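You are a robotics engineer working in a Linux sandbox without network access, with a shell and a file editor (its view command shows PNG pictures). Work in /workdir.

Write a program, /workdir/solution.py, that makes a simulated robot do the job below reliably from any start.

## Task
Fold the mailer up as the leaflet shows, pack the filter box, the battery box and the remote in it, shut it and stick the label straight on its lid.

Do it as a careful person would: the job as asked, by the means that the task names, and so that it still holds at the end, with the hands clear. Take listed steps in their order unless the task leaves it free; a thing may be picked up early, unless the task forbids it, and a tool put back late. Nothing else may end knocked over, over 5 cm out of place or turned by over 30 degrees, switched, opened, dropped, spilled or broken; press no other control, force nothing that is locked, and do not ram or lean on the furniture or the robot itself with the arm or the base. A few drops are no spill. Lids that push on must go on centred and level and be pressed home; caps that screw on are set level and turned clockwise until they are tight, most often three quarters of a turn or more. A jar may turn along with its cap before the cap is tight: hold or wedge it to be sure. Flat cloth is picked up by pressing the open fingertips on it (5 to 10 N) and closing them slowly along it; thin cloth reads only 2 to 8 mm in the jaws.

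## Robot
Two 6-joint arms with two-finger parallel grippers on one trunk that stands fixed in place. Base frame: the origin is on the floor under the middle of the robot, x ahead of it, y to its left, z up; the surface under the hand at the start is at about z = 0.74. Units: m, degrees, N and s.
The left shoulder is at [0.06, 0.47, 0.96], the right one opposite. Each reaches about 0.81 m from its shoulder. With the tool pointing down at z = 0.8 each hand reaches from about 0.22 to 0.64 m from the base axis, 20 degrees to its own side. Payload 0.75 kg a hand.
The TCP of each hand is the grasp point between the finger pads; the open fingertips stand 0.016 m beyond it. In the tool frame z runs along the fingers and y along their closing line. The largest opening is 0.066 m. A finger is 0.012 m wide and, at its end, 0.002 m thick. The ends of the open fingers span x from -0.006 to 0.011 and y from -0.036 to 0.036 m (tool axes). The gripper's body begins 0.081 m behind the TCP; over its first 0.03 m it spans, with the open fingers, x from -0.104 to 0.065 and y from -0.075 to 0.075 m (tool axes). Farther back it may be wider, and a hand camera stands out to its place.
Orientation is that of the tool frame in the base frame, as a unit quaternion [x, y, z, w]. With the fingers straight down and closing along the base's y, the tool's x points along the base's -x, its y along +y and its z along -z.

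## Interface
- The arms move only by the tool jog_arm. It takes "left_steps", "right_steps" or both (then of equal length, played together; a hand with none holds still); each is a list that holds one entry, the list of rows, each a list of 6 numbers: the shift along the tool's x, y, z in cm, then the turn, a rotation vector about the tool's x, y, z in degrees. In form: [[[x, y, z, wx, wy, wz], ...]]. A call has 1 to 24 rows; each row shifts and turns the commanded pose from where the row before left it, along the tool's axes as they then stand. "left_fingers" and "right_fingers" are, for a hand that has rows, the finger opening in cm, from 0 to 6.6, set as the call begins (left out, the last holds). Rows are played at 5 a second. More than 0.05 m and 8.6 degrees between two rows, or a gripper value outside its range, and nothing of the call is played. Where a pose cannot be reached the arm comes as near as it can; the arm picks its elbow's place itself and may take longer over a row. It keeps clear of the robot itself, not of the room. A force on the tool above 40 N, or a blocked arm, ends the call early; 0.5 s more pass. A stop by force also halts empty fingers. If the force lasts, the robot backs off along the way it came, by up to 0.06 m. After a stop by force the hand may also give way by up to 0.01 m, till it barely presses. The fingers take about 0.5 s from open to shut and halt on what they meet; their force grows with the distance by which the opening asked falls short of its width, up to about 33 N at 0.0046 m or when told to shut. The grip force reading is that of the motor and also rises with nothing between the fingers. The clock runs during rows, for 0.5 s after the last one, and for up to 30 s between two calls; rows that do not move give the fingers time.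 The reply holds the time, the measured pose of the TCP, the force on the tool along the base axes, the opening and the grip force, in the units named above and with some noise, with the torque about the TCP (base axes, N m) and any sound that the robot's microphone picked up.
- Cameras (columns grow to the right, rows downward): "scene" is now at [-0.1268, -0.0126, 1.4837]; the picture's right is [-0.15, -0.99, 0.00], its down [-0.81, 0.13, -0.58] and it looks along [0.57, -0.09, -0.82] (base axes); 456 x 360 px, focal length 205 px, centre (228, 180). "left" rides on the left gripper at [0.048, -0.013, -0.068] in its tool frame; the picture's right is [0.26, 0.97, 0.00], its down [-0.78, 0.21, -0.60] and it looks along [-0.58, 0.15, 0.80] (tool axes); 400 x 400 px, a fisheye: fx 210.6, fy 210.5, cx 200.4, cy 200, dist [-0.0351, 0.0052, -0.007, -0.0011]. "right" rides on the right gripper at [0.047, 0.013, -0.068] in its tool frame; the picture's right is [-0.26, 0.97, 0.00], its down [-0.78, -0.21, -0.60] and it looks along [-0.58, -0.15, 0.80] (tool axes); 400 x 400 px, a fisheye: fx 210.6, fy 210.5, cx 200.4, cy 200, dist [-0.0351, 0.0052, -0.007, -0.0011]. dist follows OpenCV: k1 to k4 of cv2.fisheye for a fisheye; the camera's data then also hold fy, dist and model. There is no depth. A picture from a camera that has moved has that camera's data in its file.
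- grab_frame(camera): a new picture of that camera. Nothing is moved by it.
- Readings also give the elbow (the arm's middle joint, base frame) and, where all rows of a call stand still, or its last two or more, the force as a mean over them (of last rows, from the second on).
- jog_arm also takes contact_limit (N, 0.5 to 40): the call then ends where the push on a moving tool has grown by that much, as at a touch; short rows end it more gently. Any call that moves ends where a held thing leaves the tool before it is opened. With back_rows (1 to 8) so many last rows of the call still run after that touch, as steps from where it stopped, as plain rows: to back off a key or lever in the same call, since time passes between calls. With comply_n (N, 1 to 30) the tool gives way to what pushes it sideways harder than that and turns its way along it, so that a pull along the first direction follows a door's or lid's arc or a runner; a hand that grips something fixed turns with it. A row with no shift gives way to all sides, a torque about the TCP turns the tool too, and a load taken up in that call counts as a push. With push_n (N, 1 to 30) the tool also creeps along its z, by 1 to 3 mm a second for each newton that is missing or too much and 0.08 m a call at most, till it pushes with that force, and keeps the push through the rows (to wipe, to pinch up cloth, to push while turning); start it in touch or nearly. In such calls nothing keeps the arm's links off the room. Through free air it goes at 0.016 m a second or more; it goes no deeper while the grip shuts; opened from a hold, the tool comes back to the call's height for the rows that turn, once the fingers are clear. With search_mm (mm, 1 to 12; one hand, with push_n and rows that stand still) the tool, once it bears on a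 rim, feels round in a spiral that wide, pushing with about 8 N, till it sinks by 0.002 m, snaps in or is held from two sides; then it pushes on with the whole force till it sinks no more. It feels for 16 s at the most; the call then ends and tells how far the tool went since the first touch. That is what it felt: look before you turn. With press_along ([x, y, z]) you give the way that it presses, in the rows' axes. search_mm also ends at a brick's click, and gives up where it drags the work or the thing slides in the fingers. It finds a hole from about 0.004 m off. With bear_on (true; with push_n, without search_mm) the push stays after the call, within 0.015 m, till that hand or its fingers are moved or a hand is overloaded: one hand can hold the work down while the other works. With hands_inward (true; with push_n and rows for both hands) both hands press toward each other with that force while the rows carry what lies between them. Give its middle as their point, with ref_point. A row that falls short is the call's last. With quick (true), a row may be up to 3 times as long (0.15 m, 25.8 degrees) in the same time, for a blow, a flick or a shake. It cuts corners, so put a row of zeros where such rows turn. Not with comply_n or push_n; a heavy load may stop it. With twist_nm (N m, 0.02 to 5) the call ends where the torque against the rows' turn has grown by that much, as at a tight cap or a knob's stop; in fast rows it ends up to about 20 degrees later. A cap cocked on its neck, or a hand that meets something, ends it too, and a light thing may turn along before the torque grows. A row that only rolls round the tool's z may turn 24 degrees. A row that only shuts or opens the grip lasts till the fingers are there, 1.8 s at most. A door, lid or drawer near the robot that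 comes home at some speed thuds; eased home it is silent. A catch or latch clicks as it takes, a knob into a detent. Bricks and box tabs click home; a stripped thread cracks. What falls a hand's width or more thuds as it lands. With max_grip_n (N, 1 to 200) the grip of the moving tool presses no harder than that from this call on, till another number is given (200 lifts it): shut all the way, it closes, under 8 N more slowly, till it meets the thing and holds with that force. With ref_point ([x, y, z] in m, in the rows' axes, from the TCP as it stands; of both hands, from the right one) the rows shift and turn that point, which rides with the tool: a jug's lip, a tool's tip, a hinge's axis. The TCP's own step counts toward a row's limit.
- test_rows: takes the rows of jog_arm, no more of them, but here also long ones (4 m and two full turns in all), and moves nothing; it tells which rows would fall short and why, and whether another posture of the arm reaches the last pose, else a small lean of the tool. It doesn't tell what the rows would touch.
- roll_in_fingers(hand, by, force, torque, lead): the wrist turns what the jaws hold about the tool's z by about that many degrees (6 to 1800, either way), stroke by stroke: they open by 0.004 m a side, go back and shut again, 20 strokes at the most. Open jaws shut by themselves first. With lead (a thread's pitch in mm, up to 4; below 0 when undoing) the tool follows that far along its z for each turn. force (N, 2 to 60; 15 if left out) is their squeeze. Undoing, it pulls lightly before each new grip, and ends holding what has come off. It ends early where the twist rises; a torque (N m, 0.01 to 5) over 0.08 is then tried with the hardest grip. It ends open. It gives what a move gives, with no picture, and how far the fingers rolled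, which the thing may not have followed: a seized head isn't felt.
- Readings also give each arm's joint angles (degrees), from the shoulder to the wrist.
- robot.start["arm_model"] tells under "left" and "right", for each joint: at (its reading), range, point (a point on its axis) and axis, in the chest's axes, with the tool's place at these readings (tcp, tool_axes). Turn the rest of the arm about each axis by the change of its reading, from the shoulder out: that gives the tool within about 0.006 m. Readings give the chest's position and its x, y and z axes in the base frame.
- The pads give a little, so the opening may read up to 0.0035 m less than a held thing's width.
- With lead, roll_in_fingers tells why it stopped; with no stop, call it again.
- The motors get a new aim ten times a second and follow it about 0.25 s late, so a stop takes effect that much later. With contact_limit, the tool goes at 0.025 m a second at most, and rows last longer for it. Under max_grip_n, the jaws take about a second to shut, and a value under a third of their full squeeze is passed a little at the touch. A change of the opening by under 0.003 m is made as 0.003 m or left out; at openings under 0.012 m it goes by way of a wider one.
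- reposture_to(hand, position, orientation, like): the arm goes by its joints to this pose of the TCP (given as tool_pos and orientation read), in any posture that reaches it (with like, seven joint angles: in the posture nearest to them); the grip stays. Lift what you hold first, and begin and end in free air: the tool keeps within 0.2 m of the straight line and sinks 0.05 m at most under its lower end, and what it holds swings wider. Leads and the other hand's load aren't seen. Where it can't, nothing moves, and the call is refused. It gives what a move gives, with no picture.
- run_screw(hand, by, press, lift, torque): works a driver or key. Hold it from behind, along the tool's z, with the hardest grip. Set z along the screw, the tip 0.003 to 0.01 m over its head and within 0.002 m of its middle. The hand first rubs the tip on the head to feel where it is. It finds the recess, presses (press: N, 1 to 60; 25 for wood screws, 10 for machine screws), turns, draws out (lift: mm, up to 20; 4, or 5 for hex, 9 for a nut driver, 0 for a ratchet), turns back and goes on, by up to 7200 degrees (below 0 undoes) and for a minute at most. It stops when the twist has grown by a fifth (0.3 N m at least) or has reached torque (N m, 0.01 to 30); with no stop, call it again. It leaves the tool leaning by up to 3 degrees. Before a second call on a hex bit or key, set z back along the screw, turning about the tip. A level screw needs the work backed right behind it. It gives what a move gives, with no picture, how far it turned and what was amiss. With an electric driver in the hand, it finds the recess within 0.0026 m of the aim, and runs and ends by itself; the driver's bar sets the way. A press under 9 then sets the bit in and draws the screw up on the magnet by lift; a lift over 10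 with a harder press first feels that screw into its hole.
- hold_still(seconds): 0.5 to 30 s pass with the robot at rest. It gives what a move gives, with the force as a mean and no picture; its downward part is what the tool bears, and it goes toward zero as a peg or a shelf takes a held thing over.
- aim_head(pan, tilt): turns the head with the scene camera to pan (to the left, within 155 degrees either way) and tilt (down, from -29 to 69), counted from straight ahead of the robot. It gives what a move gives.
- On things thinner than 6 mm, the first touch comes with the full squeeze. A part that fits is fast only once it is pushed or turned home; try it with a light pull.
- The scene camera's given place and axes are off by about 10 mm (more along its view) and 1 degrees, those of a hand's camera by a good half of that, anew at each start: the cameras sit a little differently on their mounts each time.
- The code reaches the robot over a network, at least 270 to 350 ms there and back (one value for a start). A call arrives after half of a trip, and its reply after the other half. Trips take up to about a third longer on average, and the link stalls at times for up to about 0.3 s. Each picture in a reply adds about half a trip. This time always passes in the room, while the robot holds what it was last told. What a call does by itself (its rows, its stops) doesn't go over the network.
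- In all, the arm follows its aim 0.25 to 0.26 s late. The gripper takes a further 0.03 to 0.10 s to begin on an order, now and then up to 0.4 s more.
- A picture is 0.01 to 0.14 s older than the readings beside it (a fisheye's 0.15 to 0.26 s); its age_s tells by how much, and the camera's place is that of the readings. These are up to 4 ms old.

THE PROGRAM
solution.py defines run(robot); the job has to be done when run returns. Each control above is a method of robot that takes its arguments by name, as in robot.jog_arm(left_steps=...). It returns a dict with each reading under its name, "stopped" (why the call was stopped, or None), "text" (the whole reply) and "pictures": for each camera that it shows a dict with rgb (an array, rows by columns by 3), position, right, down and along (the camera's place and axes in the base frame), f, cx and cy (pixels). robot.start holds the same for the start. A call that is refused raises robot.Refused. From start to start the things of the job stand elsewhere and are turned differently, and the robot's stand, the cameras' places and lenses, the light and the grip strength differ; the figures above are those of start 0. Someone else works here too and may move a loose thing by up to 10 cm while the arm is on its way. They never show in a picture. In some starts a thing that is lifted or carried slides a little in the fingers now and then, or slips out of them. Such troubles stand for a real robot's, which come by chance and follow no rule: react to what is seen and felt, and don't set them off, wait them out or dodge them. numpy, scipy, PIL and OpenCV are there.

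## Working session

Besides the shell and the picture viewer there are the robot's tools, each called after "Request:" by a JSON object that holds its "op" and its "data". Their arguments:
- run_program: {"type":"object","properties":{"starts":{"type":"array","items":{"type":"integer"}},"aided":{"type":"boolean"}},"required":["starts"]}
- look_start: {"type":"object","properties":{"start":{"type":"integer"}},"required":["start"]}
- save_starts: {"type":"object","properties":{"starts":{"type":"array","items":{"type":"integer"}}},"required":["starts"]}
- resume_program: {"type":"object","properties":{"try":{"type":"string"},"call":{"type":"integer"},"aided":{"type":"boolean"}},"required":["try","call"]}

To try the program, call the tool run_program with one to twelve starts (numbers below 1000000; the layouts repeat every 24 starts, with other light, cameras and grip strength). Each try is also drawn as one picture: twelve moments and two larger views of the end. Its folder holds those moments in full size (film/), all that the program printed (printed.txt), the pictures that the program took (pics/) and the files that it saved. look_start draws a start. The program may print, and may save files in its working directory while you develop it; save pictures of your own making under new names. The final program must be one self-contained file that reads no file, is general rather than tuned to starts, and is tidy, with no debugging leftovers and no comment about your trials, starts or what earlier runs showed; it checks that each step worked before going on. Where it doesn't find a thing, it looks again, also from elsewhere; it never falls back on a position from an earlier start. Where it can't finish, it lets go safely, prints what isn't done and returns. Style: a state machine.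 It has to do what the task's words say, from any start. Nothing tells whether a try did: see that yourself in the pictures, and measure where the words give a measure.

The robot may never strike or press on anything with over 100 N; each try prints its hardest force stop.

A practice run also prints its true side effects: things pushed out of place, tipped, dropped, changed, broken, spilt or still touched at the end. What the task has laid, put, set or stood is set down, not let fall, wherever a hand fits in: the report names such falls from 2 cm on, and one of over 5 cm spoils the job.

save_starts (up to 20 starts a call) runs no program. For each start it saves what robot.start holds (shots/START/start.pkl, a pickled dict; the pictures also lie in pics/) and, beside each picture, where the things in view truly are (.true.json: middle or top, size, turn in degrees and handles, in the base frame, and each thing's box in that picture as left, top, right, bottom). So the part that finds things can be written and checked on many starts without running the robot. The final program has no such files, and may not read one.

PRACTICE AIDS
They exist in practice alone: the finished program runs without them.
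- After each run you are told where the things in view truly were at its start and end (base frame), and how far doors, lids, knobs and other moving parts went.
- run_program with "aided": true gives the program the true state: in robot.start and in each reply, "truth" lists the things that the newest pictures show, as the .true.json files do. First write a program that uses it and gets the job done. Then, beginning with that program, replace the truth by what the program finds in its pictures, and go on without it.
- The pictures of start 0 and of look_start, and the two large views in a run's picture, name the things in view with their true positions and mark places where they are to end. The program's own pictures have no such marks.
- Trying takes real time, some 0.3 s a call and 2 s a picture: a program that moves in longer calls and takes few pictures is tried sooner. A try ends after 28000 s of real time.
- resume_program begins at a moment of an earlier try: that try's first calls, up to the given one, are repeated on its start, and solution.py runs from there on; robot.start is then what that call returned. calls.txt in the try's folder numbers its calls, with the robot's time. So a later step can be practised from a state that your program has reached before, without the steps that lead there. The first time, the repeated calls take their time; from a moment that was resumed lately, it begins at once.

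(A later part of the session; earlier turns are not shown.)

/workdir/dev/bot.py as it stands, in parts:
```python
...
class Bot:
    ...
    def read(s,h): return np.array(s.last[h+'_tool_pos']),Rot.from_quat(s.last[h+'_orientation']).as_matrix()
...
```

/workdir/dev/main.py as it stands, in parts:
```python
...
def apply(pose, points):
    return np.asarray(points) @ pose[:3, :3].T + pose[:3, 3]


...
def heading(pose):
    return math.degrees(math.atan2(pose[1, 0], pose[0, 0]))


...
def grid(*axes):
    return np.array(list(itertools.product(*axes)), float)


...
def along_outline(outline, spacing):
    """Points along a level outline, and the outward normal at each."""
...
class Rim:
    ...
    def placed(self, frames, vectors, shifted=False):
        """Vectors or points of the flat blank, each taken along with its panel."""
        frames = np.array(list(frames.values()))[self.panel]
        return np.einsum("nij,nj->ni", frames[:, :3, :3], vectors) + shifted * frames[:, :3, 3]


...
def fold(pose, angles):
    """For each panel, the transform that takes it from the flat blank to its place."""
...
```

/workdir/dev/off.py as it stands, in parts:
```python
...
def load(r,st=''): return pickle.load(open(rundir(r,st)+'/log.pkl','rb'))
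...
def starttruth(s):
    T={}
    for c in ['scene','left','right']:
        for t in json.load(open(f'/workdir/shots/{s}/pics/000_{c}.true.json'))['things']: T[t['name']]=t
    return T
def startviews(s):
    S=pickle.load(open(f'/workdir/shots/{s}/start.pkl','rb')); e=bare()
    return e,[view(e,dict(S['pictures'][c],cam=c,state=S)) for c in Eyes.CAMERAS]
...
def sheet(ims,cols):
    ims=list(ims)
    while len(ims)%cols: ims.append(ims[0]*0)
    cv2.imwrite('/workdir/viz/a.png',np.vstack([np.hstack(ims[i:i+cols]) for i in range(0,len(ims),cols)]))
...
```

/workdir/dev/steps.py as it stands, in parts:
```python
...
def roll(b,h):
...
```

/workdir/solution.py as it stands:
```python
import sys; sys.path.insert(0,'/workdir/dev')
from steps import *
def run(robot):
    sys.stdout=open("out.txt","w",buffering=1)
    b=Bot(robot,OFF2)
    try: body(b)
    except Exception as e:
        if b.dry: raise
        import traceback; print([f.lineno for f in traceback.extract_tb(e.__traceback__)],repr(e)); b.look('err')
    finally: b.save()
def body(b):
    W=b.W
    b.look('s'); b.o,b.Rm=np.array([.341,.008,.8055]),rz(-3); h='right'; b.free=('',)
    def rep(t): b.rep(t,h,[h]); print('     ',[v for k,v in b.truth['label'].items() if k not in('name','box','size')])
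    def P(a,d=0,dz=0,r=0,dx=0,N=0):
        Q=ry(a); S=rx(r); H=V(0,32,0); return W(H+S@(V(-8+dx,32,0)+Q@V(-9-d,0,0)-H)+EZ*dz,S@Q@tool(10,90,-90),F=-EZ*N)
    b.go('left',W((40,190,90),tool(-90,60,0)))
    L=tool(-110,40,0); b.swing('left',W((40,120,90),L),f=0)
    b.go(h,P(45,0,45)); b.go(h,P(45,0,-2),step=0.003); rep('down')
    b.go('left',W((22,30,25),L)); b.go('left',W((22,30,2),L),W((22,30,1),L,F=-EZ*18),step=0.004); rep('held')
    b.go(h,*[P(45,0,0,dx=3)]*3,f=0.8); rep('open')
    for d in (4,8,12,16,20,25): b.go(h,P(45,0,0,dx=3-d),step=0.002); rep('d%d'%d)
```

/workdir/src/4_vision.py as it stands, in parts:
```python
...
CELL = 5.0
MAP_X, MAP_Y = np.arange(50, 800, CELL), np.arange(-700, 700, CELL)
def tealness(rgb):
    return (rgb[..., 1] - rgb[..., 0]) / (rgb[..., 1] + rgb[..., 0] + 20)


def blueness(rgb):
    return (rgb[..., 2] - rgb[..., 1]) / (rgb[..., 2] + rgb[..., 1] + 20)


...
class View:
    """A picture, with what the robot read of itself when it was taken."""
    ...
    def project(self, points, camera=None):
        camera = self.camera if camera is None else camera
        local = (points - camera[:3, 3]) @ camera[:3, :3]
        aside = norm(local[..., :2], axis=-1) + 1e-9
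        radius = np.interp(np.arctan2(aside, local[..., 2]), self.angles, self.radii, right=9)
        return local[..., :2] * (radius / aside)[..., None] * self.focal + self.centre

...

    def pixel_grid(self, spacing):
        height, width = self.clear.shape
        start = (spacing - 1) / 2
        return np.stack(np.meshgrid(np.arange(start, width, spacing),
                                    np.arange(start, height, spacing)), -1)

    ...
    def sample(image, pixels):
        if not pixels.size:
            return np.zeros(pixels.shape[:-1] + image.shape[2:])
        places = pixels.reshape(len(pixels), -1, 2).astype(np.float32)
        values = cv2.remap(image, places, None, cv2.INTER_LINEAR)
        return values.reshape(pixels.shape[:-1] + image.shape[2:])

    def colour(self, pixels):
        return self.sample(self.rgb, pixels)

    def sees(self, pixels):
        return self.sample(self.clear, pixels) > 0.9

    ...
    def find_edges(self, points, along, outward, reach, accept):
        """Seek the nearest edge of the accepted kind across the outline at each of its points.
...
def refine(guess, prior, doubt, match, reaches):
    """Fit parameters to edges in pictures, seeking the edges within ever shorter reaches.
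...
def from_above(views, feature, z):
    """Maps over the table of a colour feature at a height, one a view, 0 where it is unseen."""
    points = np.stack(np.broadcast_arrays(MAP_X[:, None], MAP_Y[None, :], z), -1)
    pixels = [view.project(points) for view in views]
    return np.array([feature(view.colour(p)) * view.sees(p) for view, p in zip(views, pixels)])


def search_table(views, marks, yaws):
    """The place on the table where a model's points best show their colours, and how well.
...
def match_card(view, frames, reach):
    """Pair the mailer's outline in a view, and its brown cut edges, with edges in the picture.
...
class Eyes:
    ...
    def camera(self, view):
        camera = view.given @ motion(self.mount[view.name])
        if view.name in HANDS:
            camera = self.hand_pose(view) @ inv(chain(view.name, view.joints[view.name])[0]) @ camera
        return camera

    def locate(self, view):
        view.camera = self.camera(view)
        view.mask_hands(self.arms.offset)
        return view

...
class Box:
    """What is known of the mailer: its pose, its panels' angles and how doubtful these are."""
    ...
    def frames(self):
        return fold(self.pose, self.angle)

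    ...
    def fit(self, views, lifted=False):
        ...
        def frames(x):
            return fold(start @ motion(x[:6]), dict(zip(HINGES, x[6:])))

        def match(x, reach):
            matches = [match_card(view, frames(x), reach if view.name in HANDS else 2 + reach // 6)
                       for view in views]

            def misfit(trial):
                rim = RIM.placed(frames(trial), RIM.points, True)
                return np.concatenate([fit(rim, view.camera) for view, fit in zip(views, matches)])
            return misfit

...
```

View /workdir/viz/a.png

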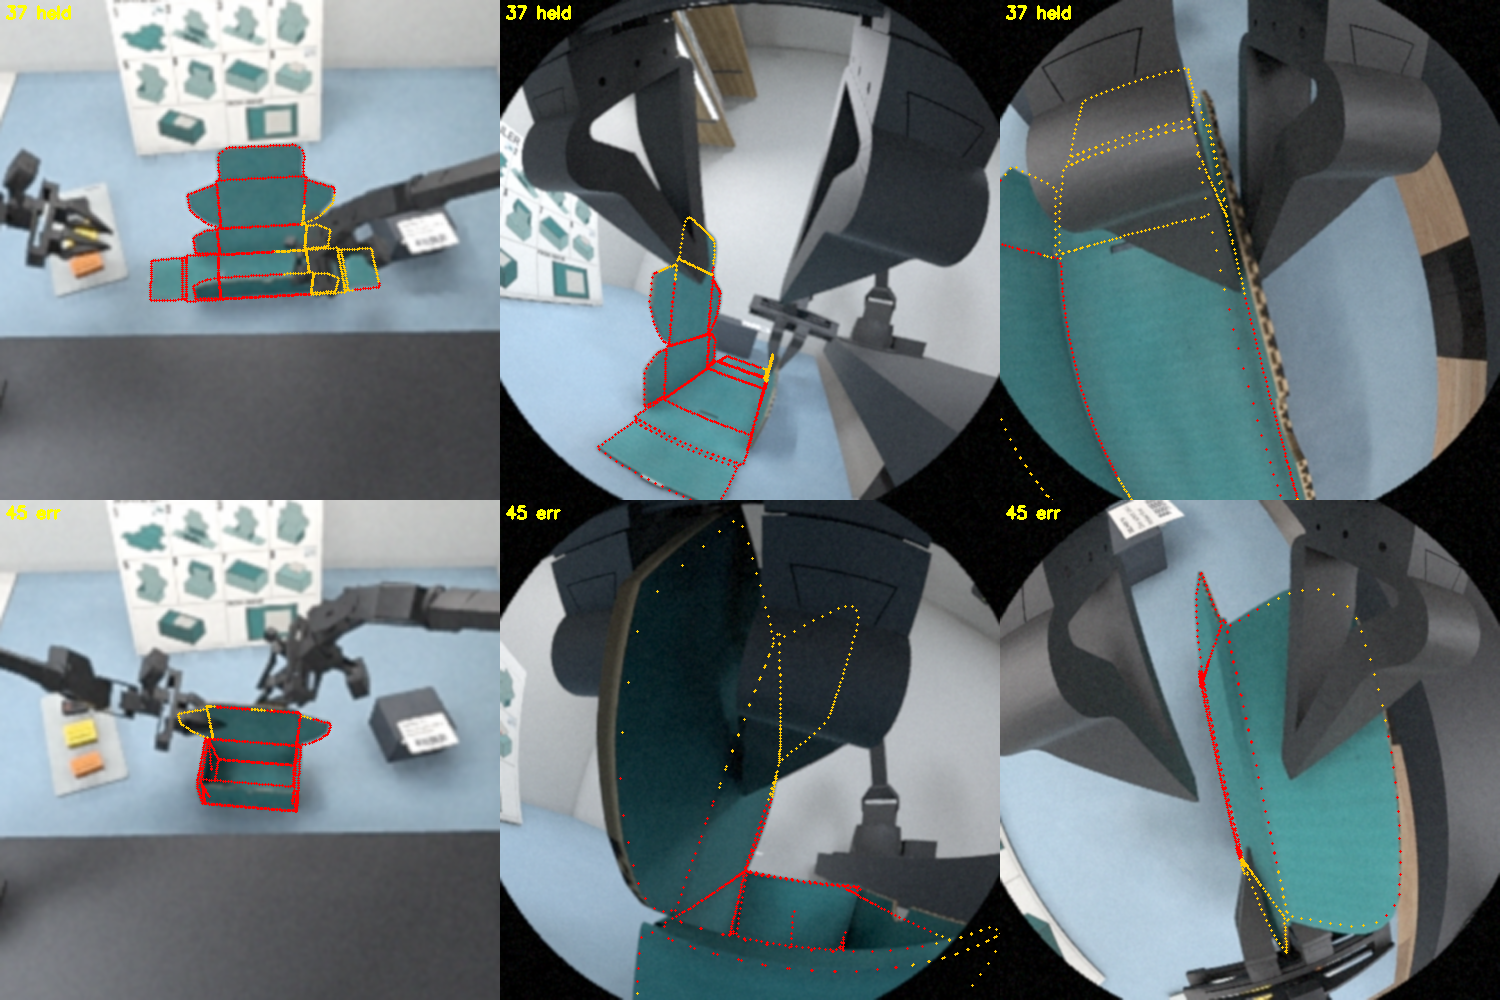

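```bash
cd /workdir
cat dev/room.py dev/dry.py dev/coll.py; python - <<'E'
import json
for s in (2,):
    T={}
    for c in ['scene','left','right']:
        for t in json.load(open(f'/workdir/shots/{s}/pics/000_{c}.true.json'))['things']: T[t['name']]=t
    for n,t in T.items():
        if not n.startswith('mailer ') : print(t)
E
```

```text
from mailer import *
import json,cv2
def px(P): P=np.asarray(P); return np.int32(np.c_[(0.55-P[:,1])*280,(0.72-P[:,0])*280])
def rect(c,sx,sy,a): return np.array(c[:2])+np.array([[1,1],[1,-1],[-1,-1],[-1,1]])*[sx/2,sy/2]@rz(a)[:2,:2].T
def dense(P): return np.vstack([np.linspace(a,b,60) for a,b in zip(P,np.roll(P,1,0))])
ims=[]
for st in range(24):
    T={}
    for c in ['scene','left','right']:
        for t in json.load(open(f'/workdir/shots/{st}/pics/000_{c}.true.json'))['things']: T[t['name']]=t
    im=np.full((170,320,3),255,np.uint8); m=T['mailer']; l=T['label']; b=T.get('order board') or T['filter box']
    cv2.line(im,*map(tuple,px([[.185,1],[.185,-1]]).tolist()),(0,0,0))
    B=rect(b['centre'],.14,.26,b['yaw']); F=rect(np.array(l['centre'])+rz(l['yaw']+90)@[.048,0,0],.11,.1,l['yaw']); L=rect(l['centre'],.09,.07,l['yaw'])
    if 'label feeder' in T: print(T['label feeder'])
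    cv2.fillPoly(im,[px(B)],(170,170,170)); cv2.fillPoly(im,[px(F)],(60,60,60)); cv2.polylines(im,[px(L)],True,(255,0,0))
    for n in ('filter box','battery box','remote'):
        if n in T: cv2.fillPoly(im,[px(rect(T[n]['centre'],*T[n]['size'][:2],T[n]['yaw']))],(0,140,255))
    for n,p in PANELS.items():
        P=np.array(p[3])/1000; cv2.fillPoly(im,[px(P@rz(m['yaw']+90)[:2,:2].T+m['centre'][:2])],(170,170,40))
    b=dense(B); f=np.vstack([dense(F),dense(L)]); o=[]
    for x in (.34,.375,.41):
        o+=[int(1000*(f[abs(f[:,0]-x)<.05,1].max(initial=-.6)+.222)),int(1000*(b[abs(b[:,0]-x)<.05,1].min(initial=.6)-.222))]
    print(st,m['centre'][:2],m['yaw']+90,o)
    cv2.putText(im,str(st),(3,14),0,.5,(0,0,255)); im[-1]=im[:,-1]=0; ims.append(im)
cv2.imwrite('/workdir/viz/a.png',np.vstack([np.hstack(ims[i:i+4]) for i in range(0,24,4)]))
import sys,pickle,json,runpy,os,traceback; sys.path.insert(0,'/workdir/dev')
from coll import *
o=sys.stdout
class Fake:
    Refused=RuntimeError; dry=True; seen={}
    def __init__(s,st):
        s.start=pickle.load(open(f'/workdir/shots/{st}/start.pkl','rb')); T={}
        for c in ['scene','left','right']:
            for t in json.load(open(f'/workdir/shots/{st}/pics/000_{c}.true.json'))['things']: T[t['name']]=t
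        if len(sys.argv)>2:
            import glob
            for p in pickle.load(open(glob.glob(f'/workdir/runs/{sys.argv[2]}_*/log.pkl')[0],'rb')): T.update(p['truth']); s.start.update(p['state'])
        s.start['truth']=list(T.values()); s.d=dict(s.start); s.d['text']='clock'; s.P={}; s.off={h:np.zeros(6) for h in HANDS}
        for h in HANDS: s.put(h,np.array(s.d[h+'_tool_pos']),Rot.from_quat(s.d[h+'_orientation']).as_matrix())
    def q(s,h): return np.delete(s.d[h+'_joint angles'],2)
    def put(s,h,p,R):
        s.P[h]=(p,R); q0=s.q(h); Q=[ik(h,p,R,f) for f in (0,1)]
        q=min(Q,key=lambda q:np.abs(q-q0).sum())
        s.d[h+'_tool_pos']=list(p); s.d[h+'_orientation']=list(Rot.from_matrix(R).as_quat()); s.d[h+'_joint angles']=list(np.insert(q,2,0))
    def reposture_to(s,hand,position,orientation,like=None): s.d[hand+'_joint angles']=like; s.put(hand,np.array(position),Rot.from_quat(orientation).as_matrix()); return dict(s.d)
    def jog_arm(s,**k):
        worst={}
        for h in HANDS:
            if h+'_fingers' in k: s.d[h+'_finger_gap']=k[h+'_fingers']/100
        for i in range(max(len(k.get(h+'_steps',[[]])[0]) for h in HANDS)):
            c={}
            for h in HANDS:
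                if h+'_steps' not in k: continue
                r=k[h+'_steps'][0][i]
                assert np.linalg.norm(r[:3])<5 and np.linalg.norm(r[3:])<8.6,r
                p,R=s.P[h]; q0=s.q(h); s.put(h,p+R@r[:3]/100,R@turn(r[3:])); q=s.q(h)
                if q[2]<40: c[h[0]+'-elbow']=(round(q[2]-40),'')
                if abs(q[4])<12: c[h[0]+'-sing']=(round(abs(q[4])-12),'')
                if q[1]>66: c[h[0]+'-q2']=(round(70-q[1]),'')
                if abs(q-q0).max()>25: c[h[0]+'-jump']=(-round(abs(q-q0).max()),f'q5={q[4]:.0f}')
            S={h:(*fk(h,s.q(h)+s.off[h])[:2],s.d[h+'_finger_gap']*1000) for h in HANDS}
            if s.bot.mute: continue
            c.update(check(S)); c.update(check_box(S,s.bot)); c={k:v for k,v in c.items() if 'items' not in k}
            for n,v in c.items():
                if v[0]<8 and (n not in worst or v<worst[n]): worst[n]=v
        worst={k:v for k,v in worst.items() if s.seen.get(k)!=v}; s.seen.update(worst)
        if worst: print([f.lineno for f in traceback.extract_stack() if os.path.basename(f.filename) in('solution.py','steps.py')][-2:],worst,file=o)
        return dict(s.d)
    def grab_frame(s,camera): return s.start
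    def hold_still(s,**k): return dict(s.d)
    aim_head=hold_still
os.chdir('/tmp'); sys.stdout=open('/tmp/dry.txt','w')
try: runpy.run_path('/workdir/solution.py')['run'](Fake(int(sys.argv[1]))); print('dry ok',file=o)
except Exception as e:
    print([f'{os.path.basename(f.filename)}:{f.lineno}' for f in traceback.extract_tb(e.__traceback__)],repr(e),file=o)
from kin import *
from scipy.spatial import ConvexHull
import itertools,functools
def box(x,y,z): return np.array(list(itertools.product(x,y,z)),float)
@functools.lru_cache(None)
def pieces(g):
    P={}
    for s in (1,-1):
        P['f+' if s>0 else 'f-']=np.vstack([box((-3,9),(s*g/2,s*(g/2+2)),(16,)),box((-26,26),(s*g/2,s*(g/2+27)),(-46,)),box((-20,20),(s*g/2,s*(g/2+27)),(-80,))])
    P['rail']=box((-24,24),(-77,77),(-80,-110)); P['cam']=box((24,65),(-22,22),(-72,-105)); P['brk']=box((-115,-24),(-24,24),(-90,-150)); P['wrist']=box((-30,30),(-30,30),(-110,-215))
    out={}
    for n,V in P.items():
        H=ConvexHull(V); E={tuple(sorted((s[i],s[i-1]))) for s in H.simplices for i in range(3)}
        out[n]=(V,np.unique(H.equations.round(6),axis=0),np.vstack([np.linspace(V[a],V[b],int(np.linalg.norm(V[a]-V[b])/10)+2) for a,b in E]))
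    return out
FEED=[np.array([436,-311,777.]),rz(14)]
def check(S):
    """S: hand -> (p m,R,gap mm). returns {what: (clearance mm, part)}"""
    o={}
    def put(k,d,n):
        if k not in o or d<o[k][0]: o[k]=(round(float(d)),n)
    for h,(p,R,g) in S.items():
        for n,(V,eq,pts) in pieces(round(g)).items():
            X=pts@R.T+p*1000
            if n[0]!='f': put(h[0]+'-table',X[:,2].min()-740,n)
            put(h[0]+'-plate',np.maximum(X[:,0]-185,X[:,2]-833).min(),n)
            put(h[0]+'-feeder',(abs((X-FEED[0])@FEED[1])-(60,60,38)).max(1).min(),n); put(h[0]+'-items',np.maximum(200-X[:,1],X[:,2]-766).min(),n)
            for h2,(p2,R2,g2) in S.items():
                if h2==h or np.linalg.norm(p-p2)>0.4: continue
                Y=(X-p2*1000)@R2
                for n2,(_,eq2,_) in pieces(round(g2)).items(): put('hands',(Y@eq2[:,:3].T+eq2[:,3]).max(1).min(),f'{h[0]}.{n}/{n2}')
    return o
from mailer import PANELS,place
import cv2
def _pts(poly):
    P=np.array(poly,np.float32); g=[(x,y) for x in np.arange(P[:,0].min(),P[:,0].max(),10) for y in np.arange(P[:,1].min(),P[:,1].max(),10) if cv2.pointPolygonTest(P,(float(x),float(y)),False)>0]
    e=[np.linspace(a,c,int(np.linalg.norm(a-c)/6)+2) for a,c in zip(P,np.roll(P,1,0))]
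    X=np.vstack(e+([g] if g else [])); return np.c_[X,np.zeros(len(X))]
PTS={n:_pts(v[3]) for n,v in PANELS.items()}
def check_box(S,b):
    o={}; T=place(b.ang)
    for pn,X in PTS.items():
        if any(k in pn for k in b.free): continue
        Q,t=T[pn]; X=(X@Q.T+t)
        if X[:,2].max()<5: continue
        X=X@b.Rm.T+b.o*1000
        for h,(p,R,g) in S.items():
            Y=(X-p*1000)@R
            for n,(_,eq,_) in pieces(round(g)).items():
                d=(Y@eq[:,:3].T+eq[:,3]).max(1).min(); k=f'{h[0]}:{pn}'
                if d<8 and (k not in o or d<o[k][0]): o[k]=(round(float(d)),n)
    return o
{'name': 'mailer', 'centre': [0.347, 0.01, 0.741], 'size': [0.176, 0.103, 0.003], 'yaw': -69.0, 'tilt': 0, 'foot_top_z': [0.74, 0.743], 'box': [164, 70, 274, 162]}
{'name': 'filter box', 'centre': [0.444, 0.343, 0.756], 'size': [0.058, 0.05, 0.016], 'yaw': 108.0, 'tilt': 0, 'foot_top_z': [0.748, 0.764], 'box': [348, 119, 375, 156]}
{'name': 'battery box', 'centre': [0.368, 0.319, 0.756], 'size': [0.056, 0.036, 0.017], 'yaw': 115.0, 'tilt': 0, 'foot_top_z': [0.748, 0.765], 'box': [339, 89, 372, 128]}
{'name': 'remote', 'centre': [0.518, 0.367, 0.756], 'size': [0.054, 0.038, 0.017], 'yaw': 102.0, 'tilt': 0, 'foot_top_z': [0.748, 0.765], 'box': [356, 151, 375, 173]}
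{'name': 'label', 'centre': [0.389, -0.322, 0.815], 'size': [0.09, 0.07, 0.0], 'yaw': -76.0, 'tilt': 0, 'foot_top_z': [0.815, 0.816], 'box': [54, 176, 96, 216]}
{'name': 'order board', 'centre': [0.449, 0.345, 0.744], 'size': [0.14, 0.26, 0.008], 'yaw': 108.0, 'tilt': 0, 'foot_top_z': [0.74, 0.748], 'box': [315, 62, 387, 176]}
```

```bash
cd /workdir; cat > src/5_things.py <<'E'
class Room:
    """How far each place on the table lies from the things that stand round the blank."""

    def __init__(self, views, box):
        beside = apply(box.pose, (RIM.points + 10 * RIM.outward)[~RIM.creased])
        sightings = 0
        for view in views:
            pixels = view.project(beside)
            table = np.median(view.colour(pixels[view.sees(pixels)]), axis=0)

            def bare(rgb):
                unlike = np.hypot(tealness(rgb) - tealness(table), blueness(rgb) - blueness(table))
                return ((unlike < 0.045) & (rgb[..., 1] > 0.6 * table[1])) | (tealness(rgb) > 0.15)
            sightings = sightings + from_above([view], bare, TABLE_Z)[0]
        free = cv2.medianBlur((sightings > 0).astype(np.uint8), 3)
        self.distance = CELL * (cv2.distanceTransform(free, cv2.DIST_L2, 5)
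                                - cv2.distanceTransform(1 - free, cv2.DIST_L2, 5))

    def clearance(self, pose, angles):
        """The room that the mailer's side panels would have at a pose."""
        rim = RIM.placed(fold(np.eye(4), angles), RIM.points, True)
        cells = (apply(pose, rim[abs(rim[:, 1]) > 80])[:, :2] - (MAP_X[0], MAP_Y[0])) / CELL
        return View.sample(self.distance, cells[:, ::-1]).min()

    def place(self, x, y, angles):
        """A pose for the mailer near the wished place, facing the robot and clear of other things."""
        def cost(shift):
            clearance = self.clearance(at(x + shift[0], y + shift[1], BASE_Z), angles)
            return 5 * abs(shift[0]) + abs(shift[1]) + 12 * max(12 - clearance, 0)

        shift = min(grid((-10, 0, 10), range(-160, 41, 4)), key=cost)
        return at(x + shift[0], y + shift[1], BASE_Z)


def looks_yellow(rgb):
    return (blueness(rgb) < -0.15) & (tealness(rgb) > 0.45 * blueness(rgb))


def looks_orange(rgb):
    return (tealness(rgb) < -0.13) & (tealness(rgb) < 0.45 * blueness(rgb))


def looks_dark(rgb):
    return (rgb.max(-1) < 95) & (tealness(rgb) < 0.15)


def looks_white(rgb):
    return (rgb[..., 1] > 115) & (abs(tealness(rgb) + blueness(rgb)) < 0.085)


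class Block:
    """A thing of one colour with the shape of a brick. Its pose lies in the middle of its top."""

    def __init__(self, name, size, top, looks_right):
        self.name, self.size, self.top, self.looks_right = name, np.array(size), top, looks_right
        self.outline = np.array([(-1, -1), (1, -1), (1, 1), (-1, 1)]) * self.size[:2] / 2
        self.rim, self.outward = along_outline(self.outline, 4)
        self.inside = self.rim - 4 * self.outward
        self.around = self.rim + 14 * self.outward
        self.pose = None

    def search(self, views):
        """Seek the thing all over the table."""
        marks = [(self.looks_right, self.inside + (0, 0, self.top)),
                 (lambda rgb: -1.0 * self.looks_right(rgb), self.around + (0, 0, self.top))]
        self.pose = search_table(views, marks, range(-90, 90, 10))[0] @ at(z=self.top)

    def match(self, view, pose, reach):
        """Pair the thing's outline in a view with the edges of its colour."""
        facing = dot(self.outward, apply(inv(pose), view.camera[:3, 3]) - self.rim) > 0
        points = self.rim - np.outer(facing, (0, 0, self.size[2]))
        outward = self.outward @ pose[:3, :3].T
        found, targets, across = view.find_edges(
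            apply(pose, points), np.cross(pose[:3, 2], outward), outward, reach,
            lambda inside, outside: self.looks_right(inside) & ~self.looks_right(outside))
        return lambda trial: dot(view.project(apply(trial, points[found])) - targets, across)

    def fit(self, views, height_doubt=4.0):
        """Fit the pose to the edges in the pictures, and tell whether the thing is there."""
        start = self.pose

        def pose(x):
            return start @ at(*x[:3]) @ rz(x[3])

        def match(x, reach):
            matches = [self.match(view, pose(x), view.scaled(reach)) for view in views]
            return lambda trial: np.concatenate([fit(pose(trial)) for fit in matches])

        x, _, misfits = refine(np.zeros(4), 0, [10, 10, height_doubt, 10], match, (20, 14, 8, 5, 3, 2))
        self.pose = pose(x)
        return (abs(misfits) < 1).sum() > 0.5 * len(self.rim) and self.agreement(views) > 0.6

    def agreement(self, views):
        """The share of the top that has its colour, in the picture that shows it best."""
        points = apply(self.pose, self.inside)
        return max((self.looks_right(view.colour(pixels)) & view.sees(pixels)).mean()
                   for view in views for pixels in [view.project(points)])


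E
python - <<'E'
s=open('/workdir/src/4_vision.py').read()
s=s.replace('''            matches = [match_card(view, frames(x), reach if view.name in HANDS else 2 + reach // 6)
                       for view in views]''','''            matches = [match_card(view, frames(x), view.scaled(reach)) for view in views]''')
s=s.replace('''    def pixel_grid(self''','''    def scaled(self, reach):
        """A reach in pixels, shortened for the scene camera, in which things look small."""
        return reach if self.name in HANDS else 2 + reach // 6

    def pixel_grid(self''')
open('/workdir/src/4_vision.py','w').write(s)
E
dev/py <<'E'
B=[Block("filter box",(58,50,16),764,looks_yellow),Block("battery box",(56,36,17),765,looks_orange),Block("remote",(54,38,17),765,looks_dark),Block("label",(90,70,0),815.5,looks_white)]
ims=[]
for s in range(24):
    e,V=startviews(s); T=starttruth(s); o=f'{s} '
    for b in B:
        b.search(V[:1]); ok=b.fit(V[:1])
        if b.name in T: t=T[b.name]; o+=f"| {int(ok)} {np.round(b.pose[:2,3]-1000*np.array(t['centre'][:2])).astype(int)} {(heading(b.pose)-t['yaw']+90)%180-90:.0f} "+('' if abs(np.array(t['size'])*1000-b.size).max()<.5 else str(t['size']))
        else: o+=f'| {int(ok)} -'
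    print(o)
for st in (2,5,11):
    L=load(6,st); e,V=startviews(st); e.arms.offset,e.mount=pickle.load(open(f'/workdir/viz/cal{st}.pkl','rb')); V=[e.locate(v) for v in V]+[view(e,p) for p in L[2::5]]; b=Box(); b.search(V); b.fit(V); R=Room(V,b)
    ims.append(cv2.resize(cv2.applyColorMap(np.clip(R.distance*2+100+40*np.sign(R.distance),0,255).astype(np.uint8)[::-1,::-1],2),(500,250))); print(R.place(405,-20,{})[:2,3],R.place(365,-20,{})[:2,3])
for s in (0,2,7):
    e,V=startviews(s); ims.append(cv2.resize(V[0].rgb[70:200,90:350,::-1].astype(np.uint8),(500,250),interpolation=cv2.INTER_CUBIC))
sheet(ims,3)
E
```

```text
0 | 1 [1 8] 0 | 1 [ 2 10] 3 | 1 [1 7] -2 | 1 [13  5] 1 
1 | 1 [2 9] -1 | 1 [ 4 12] 2 | 1 [-2 10] 1 | 1 [19 -4] 2 
2 | 1 [3 5] -90 | 1 [2 4] -2 | 0 [ -11 -733] 3 | 1 [-1 -2] -1 
3 | 1 [-8 13] 2 | 1 [-9 14] 1 | 0 [-8 12] 3 | 1 [-1 10] 1 
4 | 1 [-9 11] -90 | 1 [-9 12] 1 | 1 [-12  12] -2 | 1 [ 3 14] 1 
5 | 1 [16 -3] 3 | 1 [17 -4] 2 | 1 [14 -3] 1 | 1 [ 9 -7] -1 
6 | 1 [-11   2] -0 | 1 [-10   1] 4 | 1 [-10   2] -4 | 1 [ 0 -2] 1 
7 | 1 [8 8] 0 | 1 [10  9] -5 | 1 [ 7 10] -1 | 1 [ 9 -8] 1 
8 | 1 [-26 -14] -1 | 1 [-28 -13] -4 | 0 [-25 -14] 1 | 1 [-16  -9] 0 
9 | 1 [24  2] 1 | 1 [21  3] 0 | 0 [27  4] -2 | 1 [ 10 -12] -0 
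10 | 1 [-15  -1] -3 | 1 [-15  -1] -4 | 1 [-14  -1] -2 | 1 [-12  -2] 0 
11 | 1 [6 7] -0 | 1 [6 4] 0 | 1 [7 7] -5 | 1 [ 7 -4] -1 
12 | 1 [  2 -23] -0 | 1 [  3 -23] -1 | 1 [  1 -23] -3 | 1 [  9 -13] -0 
13 | 1 [13  3] 0 | 1 [12  2] 2 | 0 [13  4] 8 | 1 [13  3] -1 
14 | 1 [12 -4] -0 | 1 [17 -6] -2 | 0 [  504 -1013] 18 | 1 [  2 -12] -1 
15 | 1 [-7 19] 1 | 1 [-6 17] -2 | 1 [-8 17] -1 | 1 [-23  12] -1 
16 | 1 [6 3] -3 | 1 [6 3] 1 | 1 [5 4] 1 | 1 [ 9 -3] -0 
17 | 1 [22 16] 0 | 1 [23 16] -3 | 1 [21 19] -4 | 1 [ 0 14] -1 
18 | 1 [-2 -8] 1 | 1 [-4 -5] 0 | 1 [-2 -7] -1 | 1 [ -4 -19] -0 
19 | 1 [ 3 -4] 83 | 1 [ 2 -6] -1 | 1 [ 2 -5] -2 | 1 [-7  5] -0 
20 | 1 [-11  19] 89 | 1 [-13  18] -0 | 0 [448 397] -4 | 1 [-7 28] 1 
21 | 1 [ 1 23] 1 | 1 [ 0 22] 0 | 1 [ 3 23] -2 | 1 [ 7 19] 1 
22 | 1 [3 8] -0 | 1 [ 3 11] -3 | 1 [3 9] -2 | 1 [ 5 11] -0 
23 | 1 [-4  9] -0 | 1 [-4  6] -0 | 1 [-5 12] 4 | 1 [ 3 34] 0 
[405. -20.] [365. -20.]
[405. -20.] [365. -20.]
[405. -24.] [365. -20.]
```

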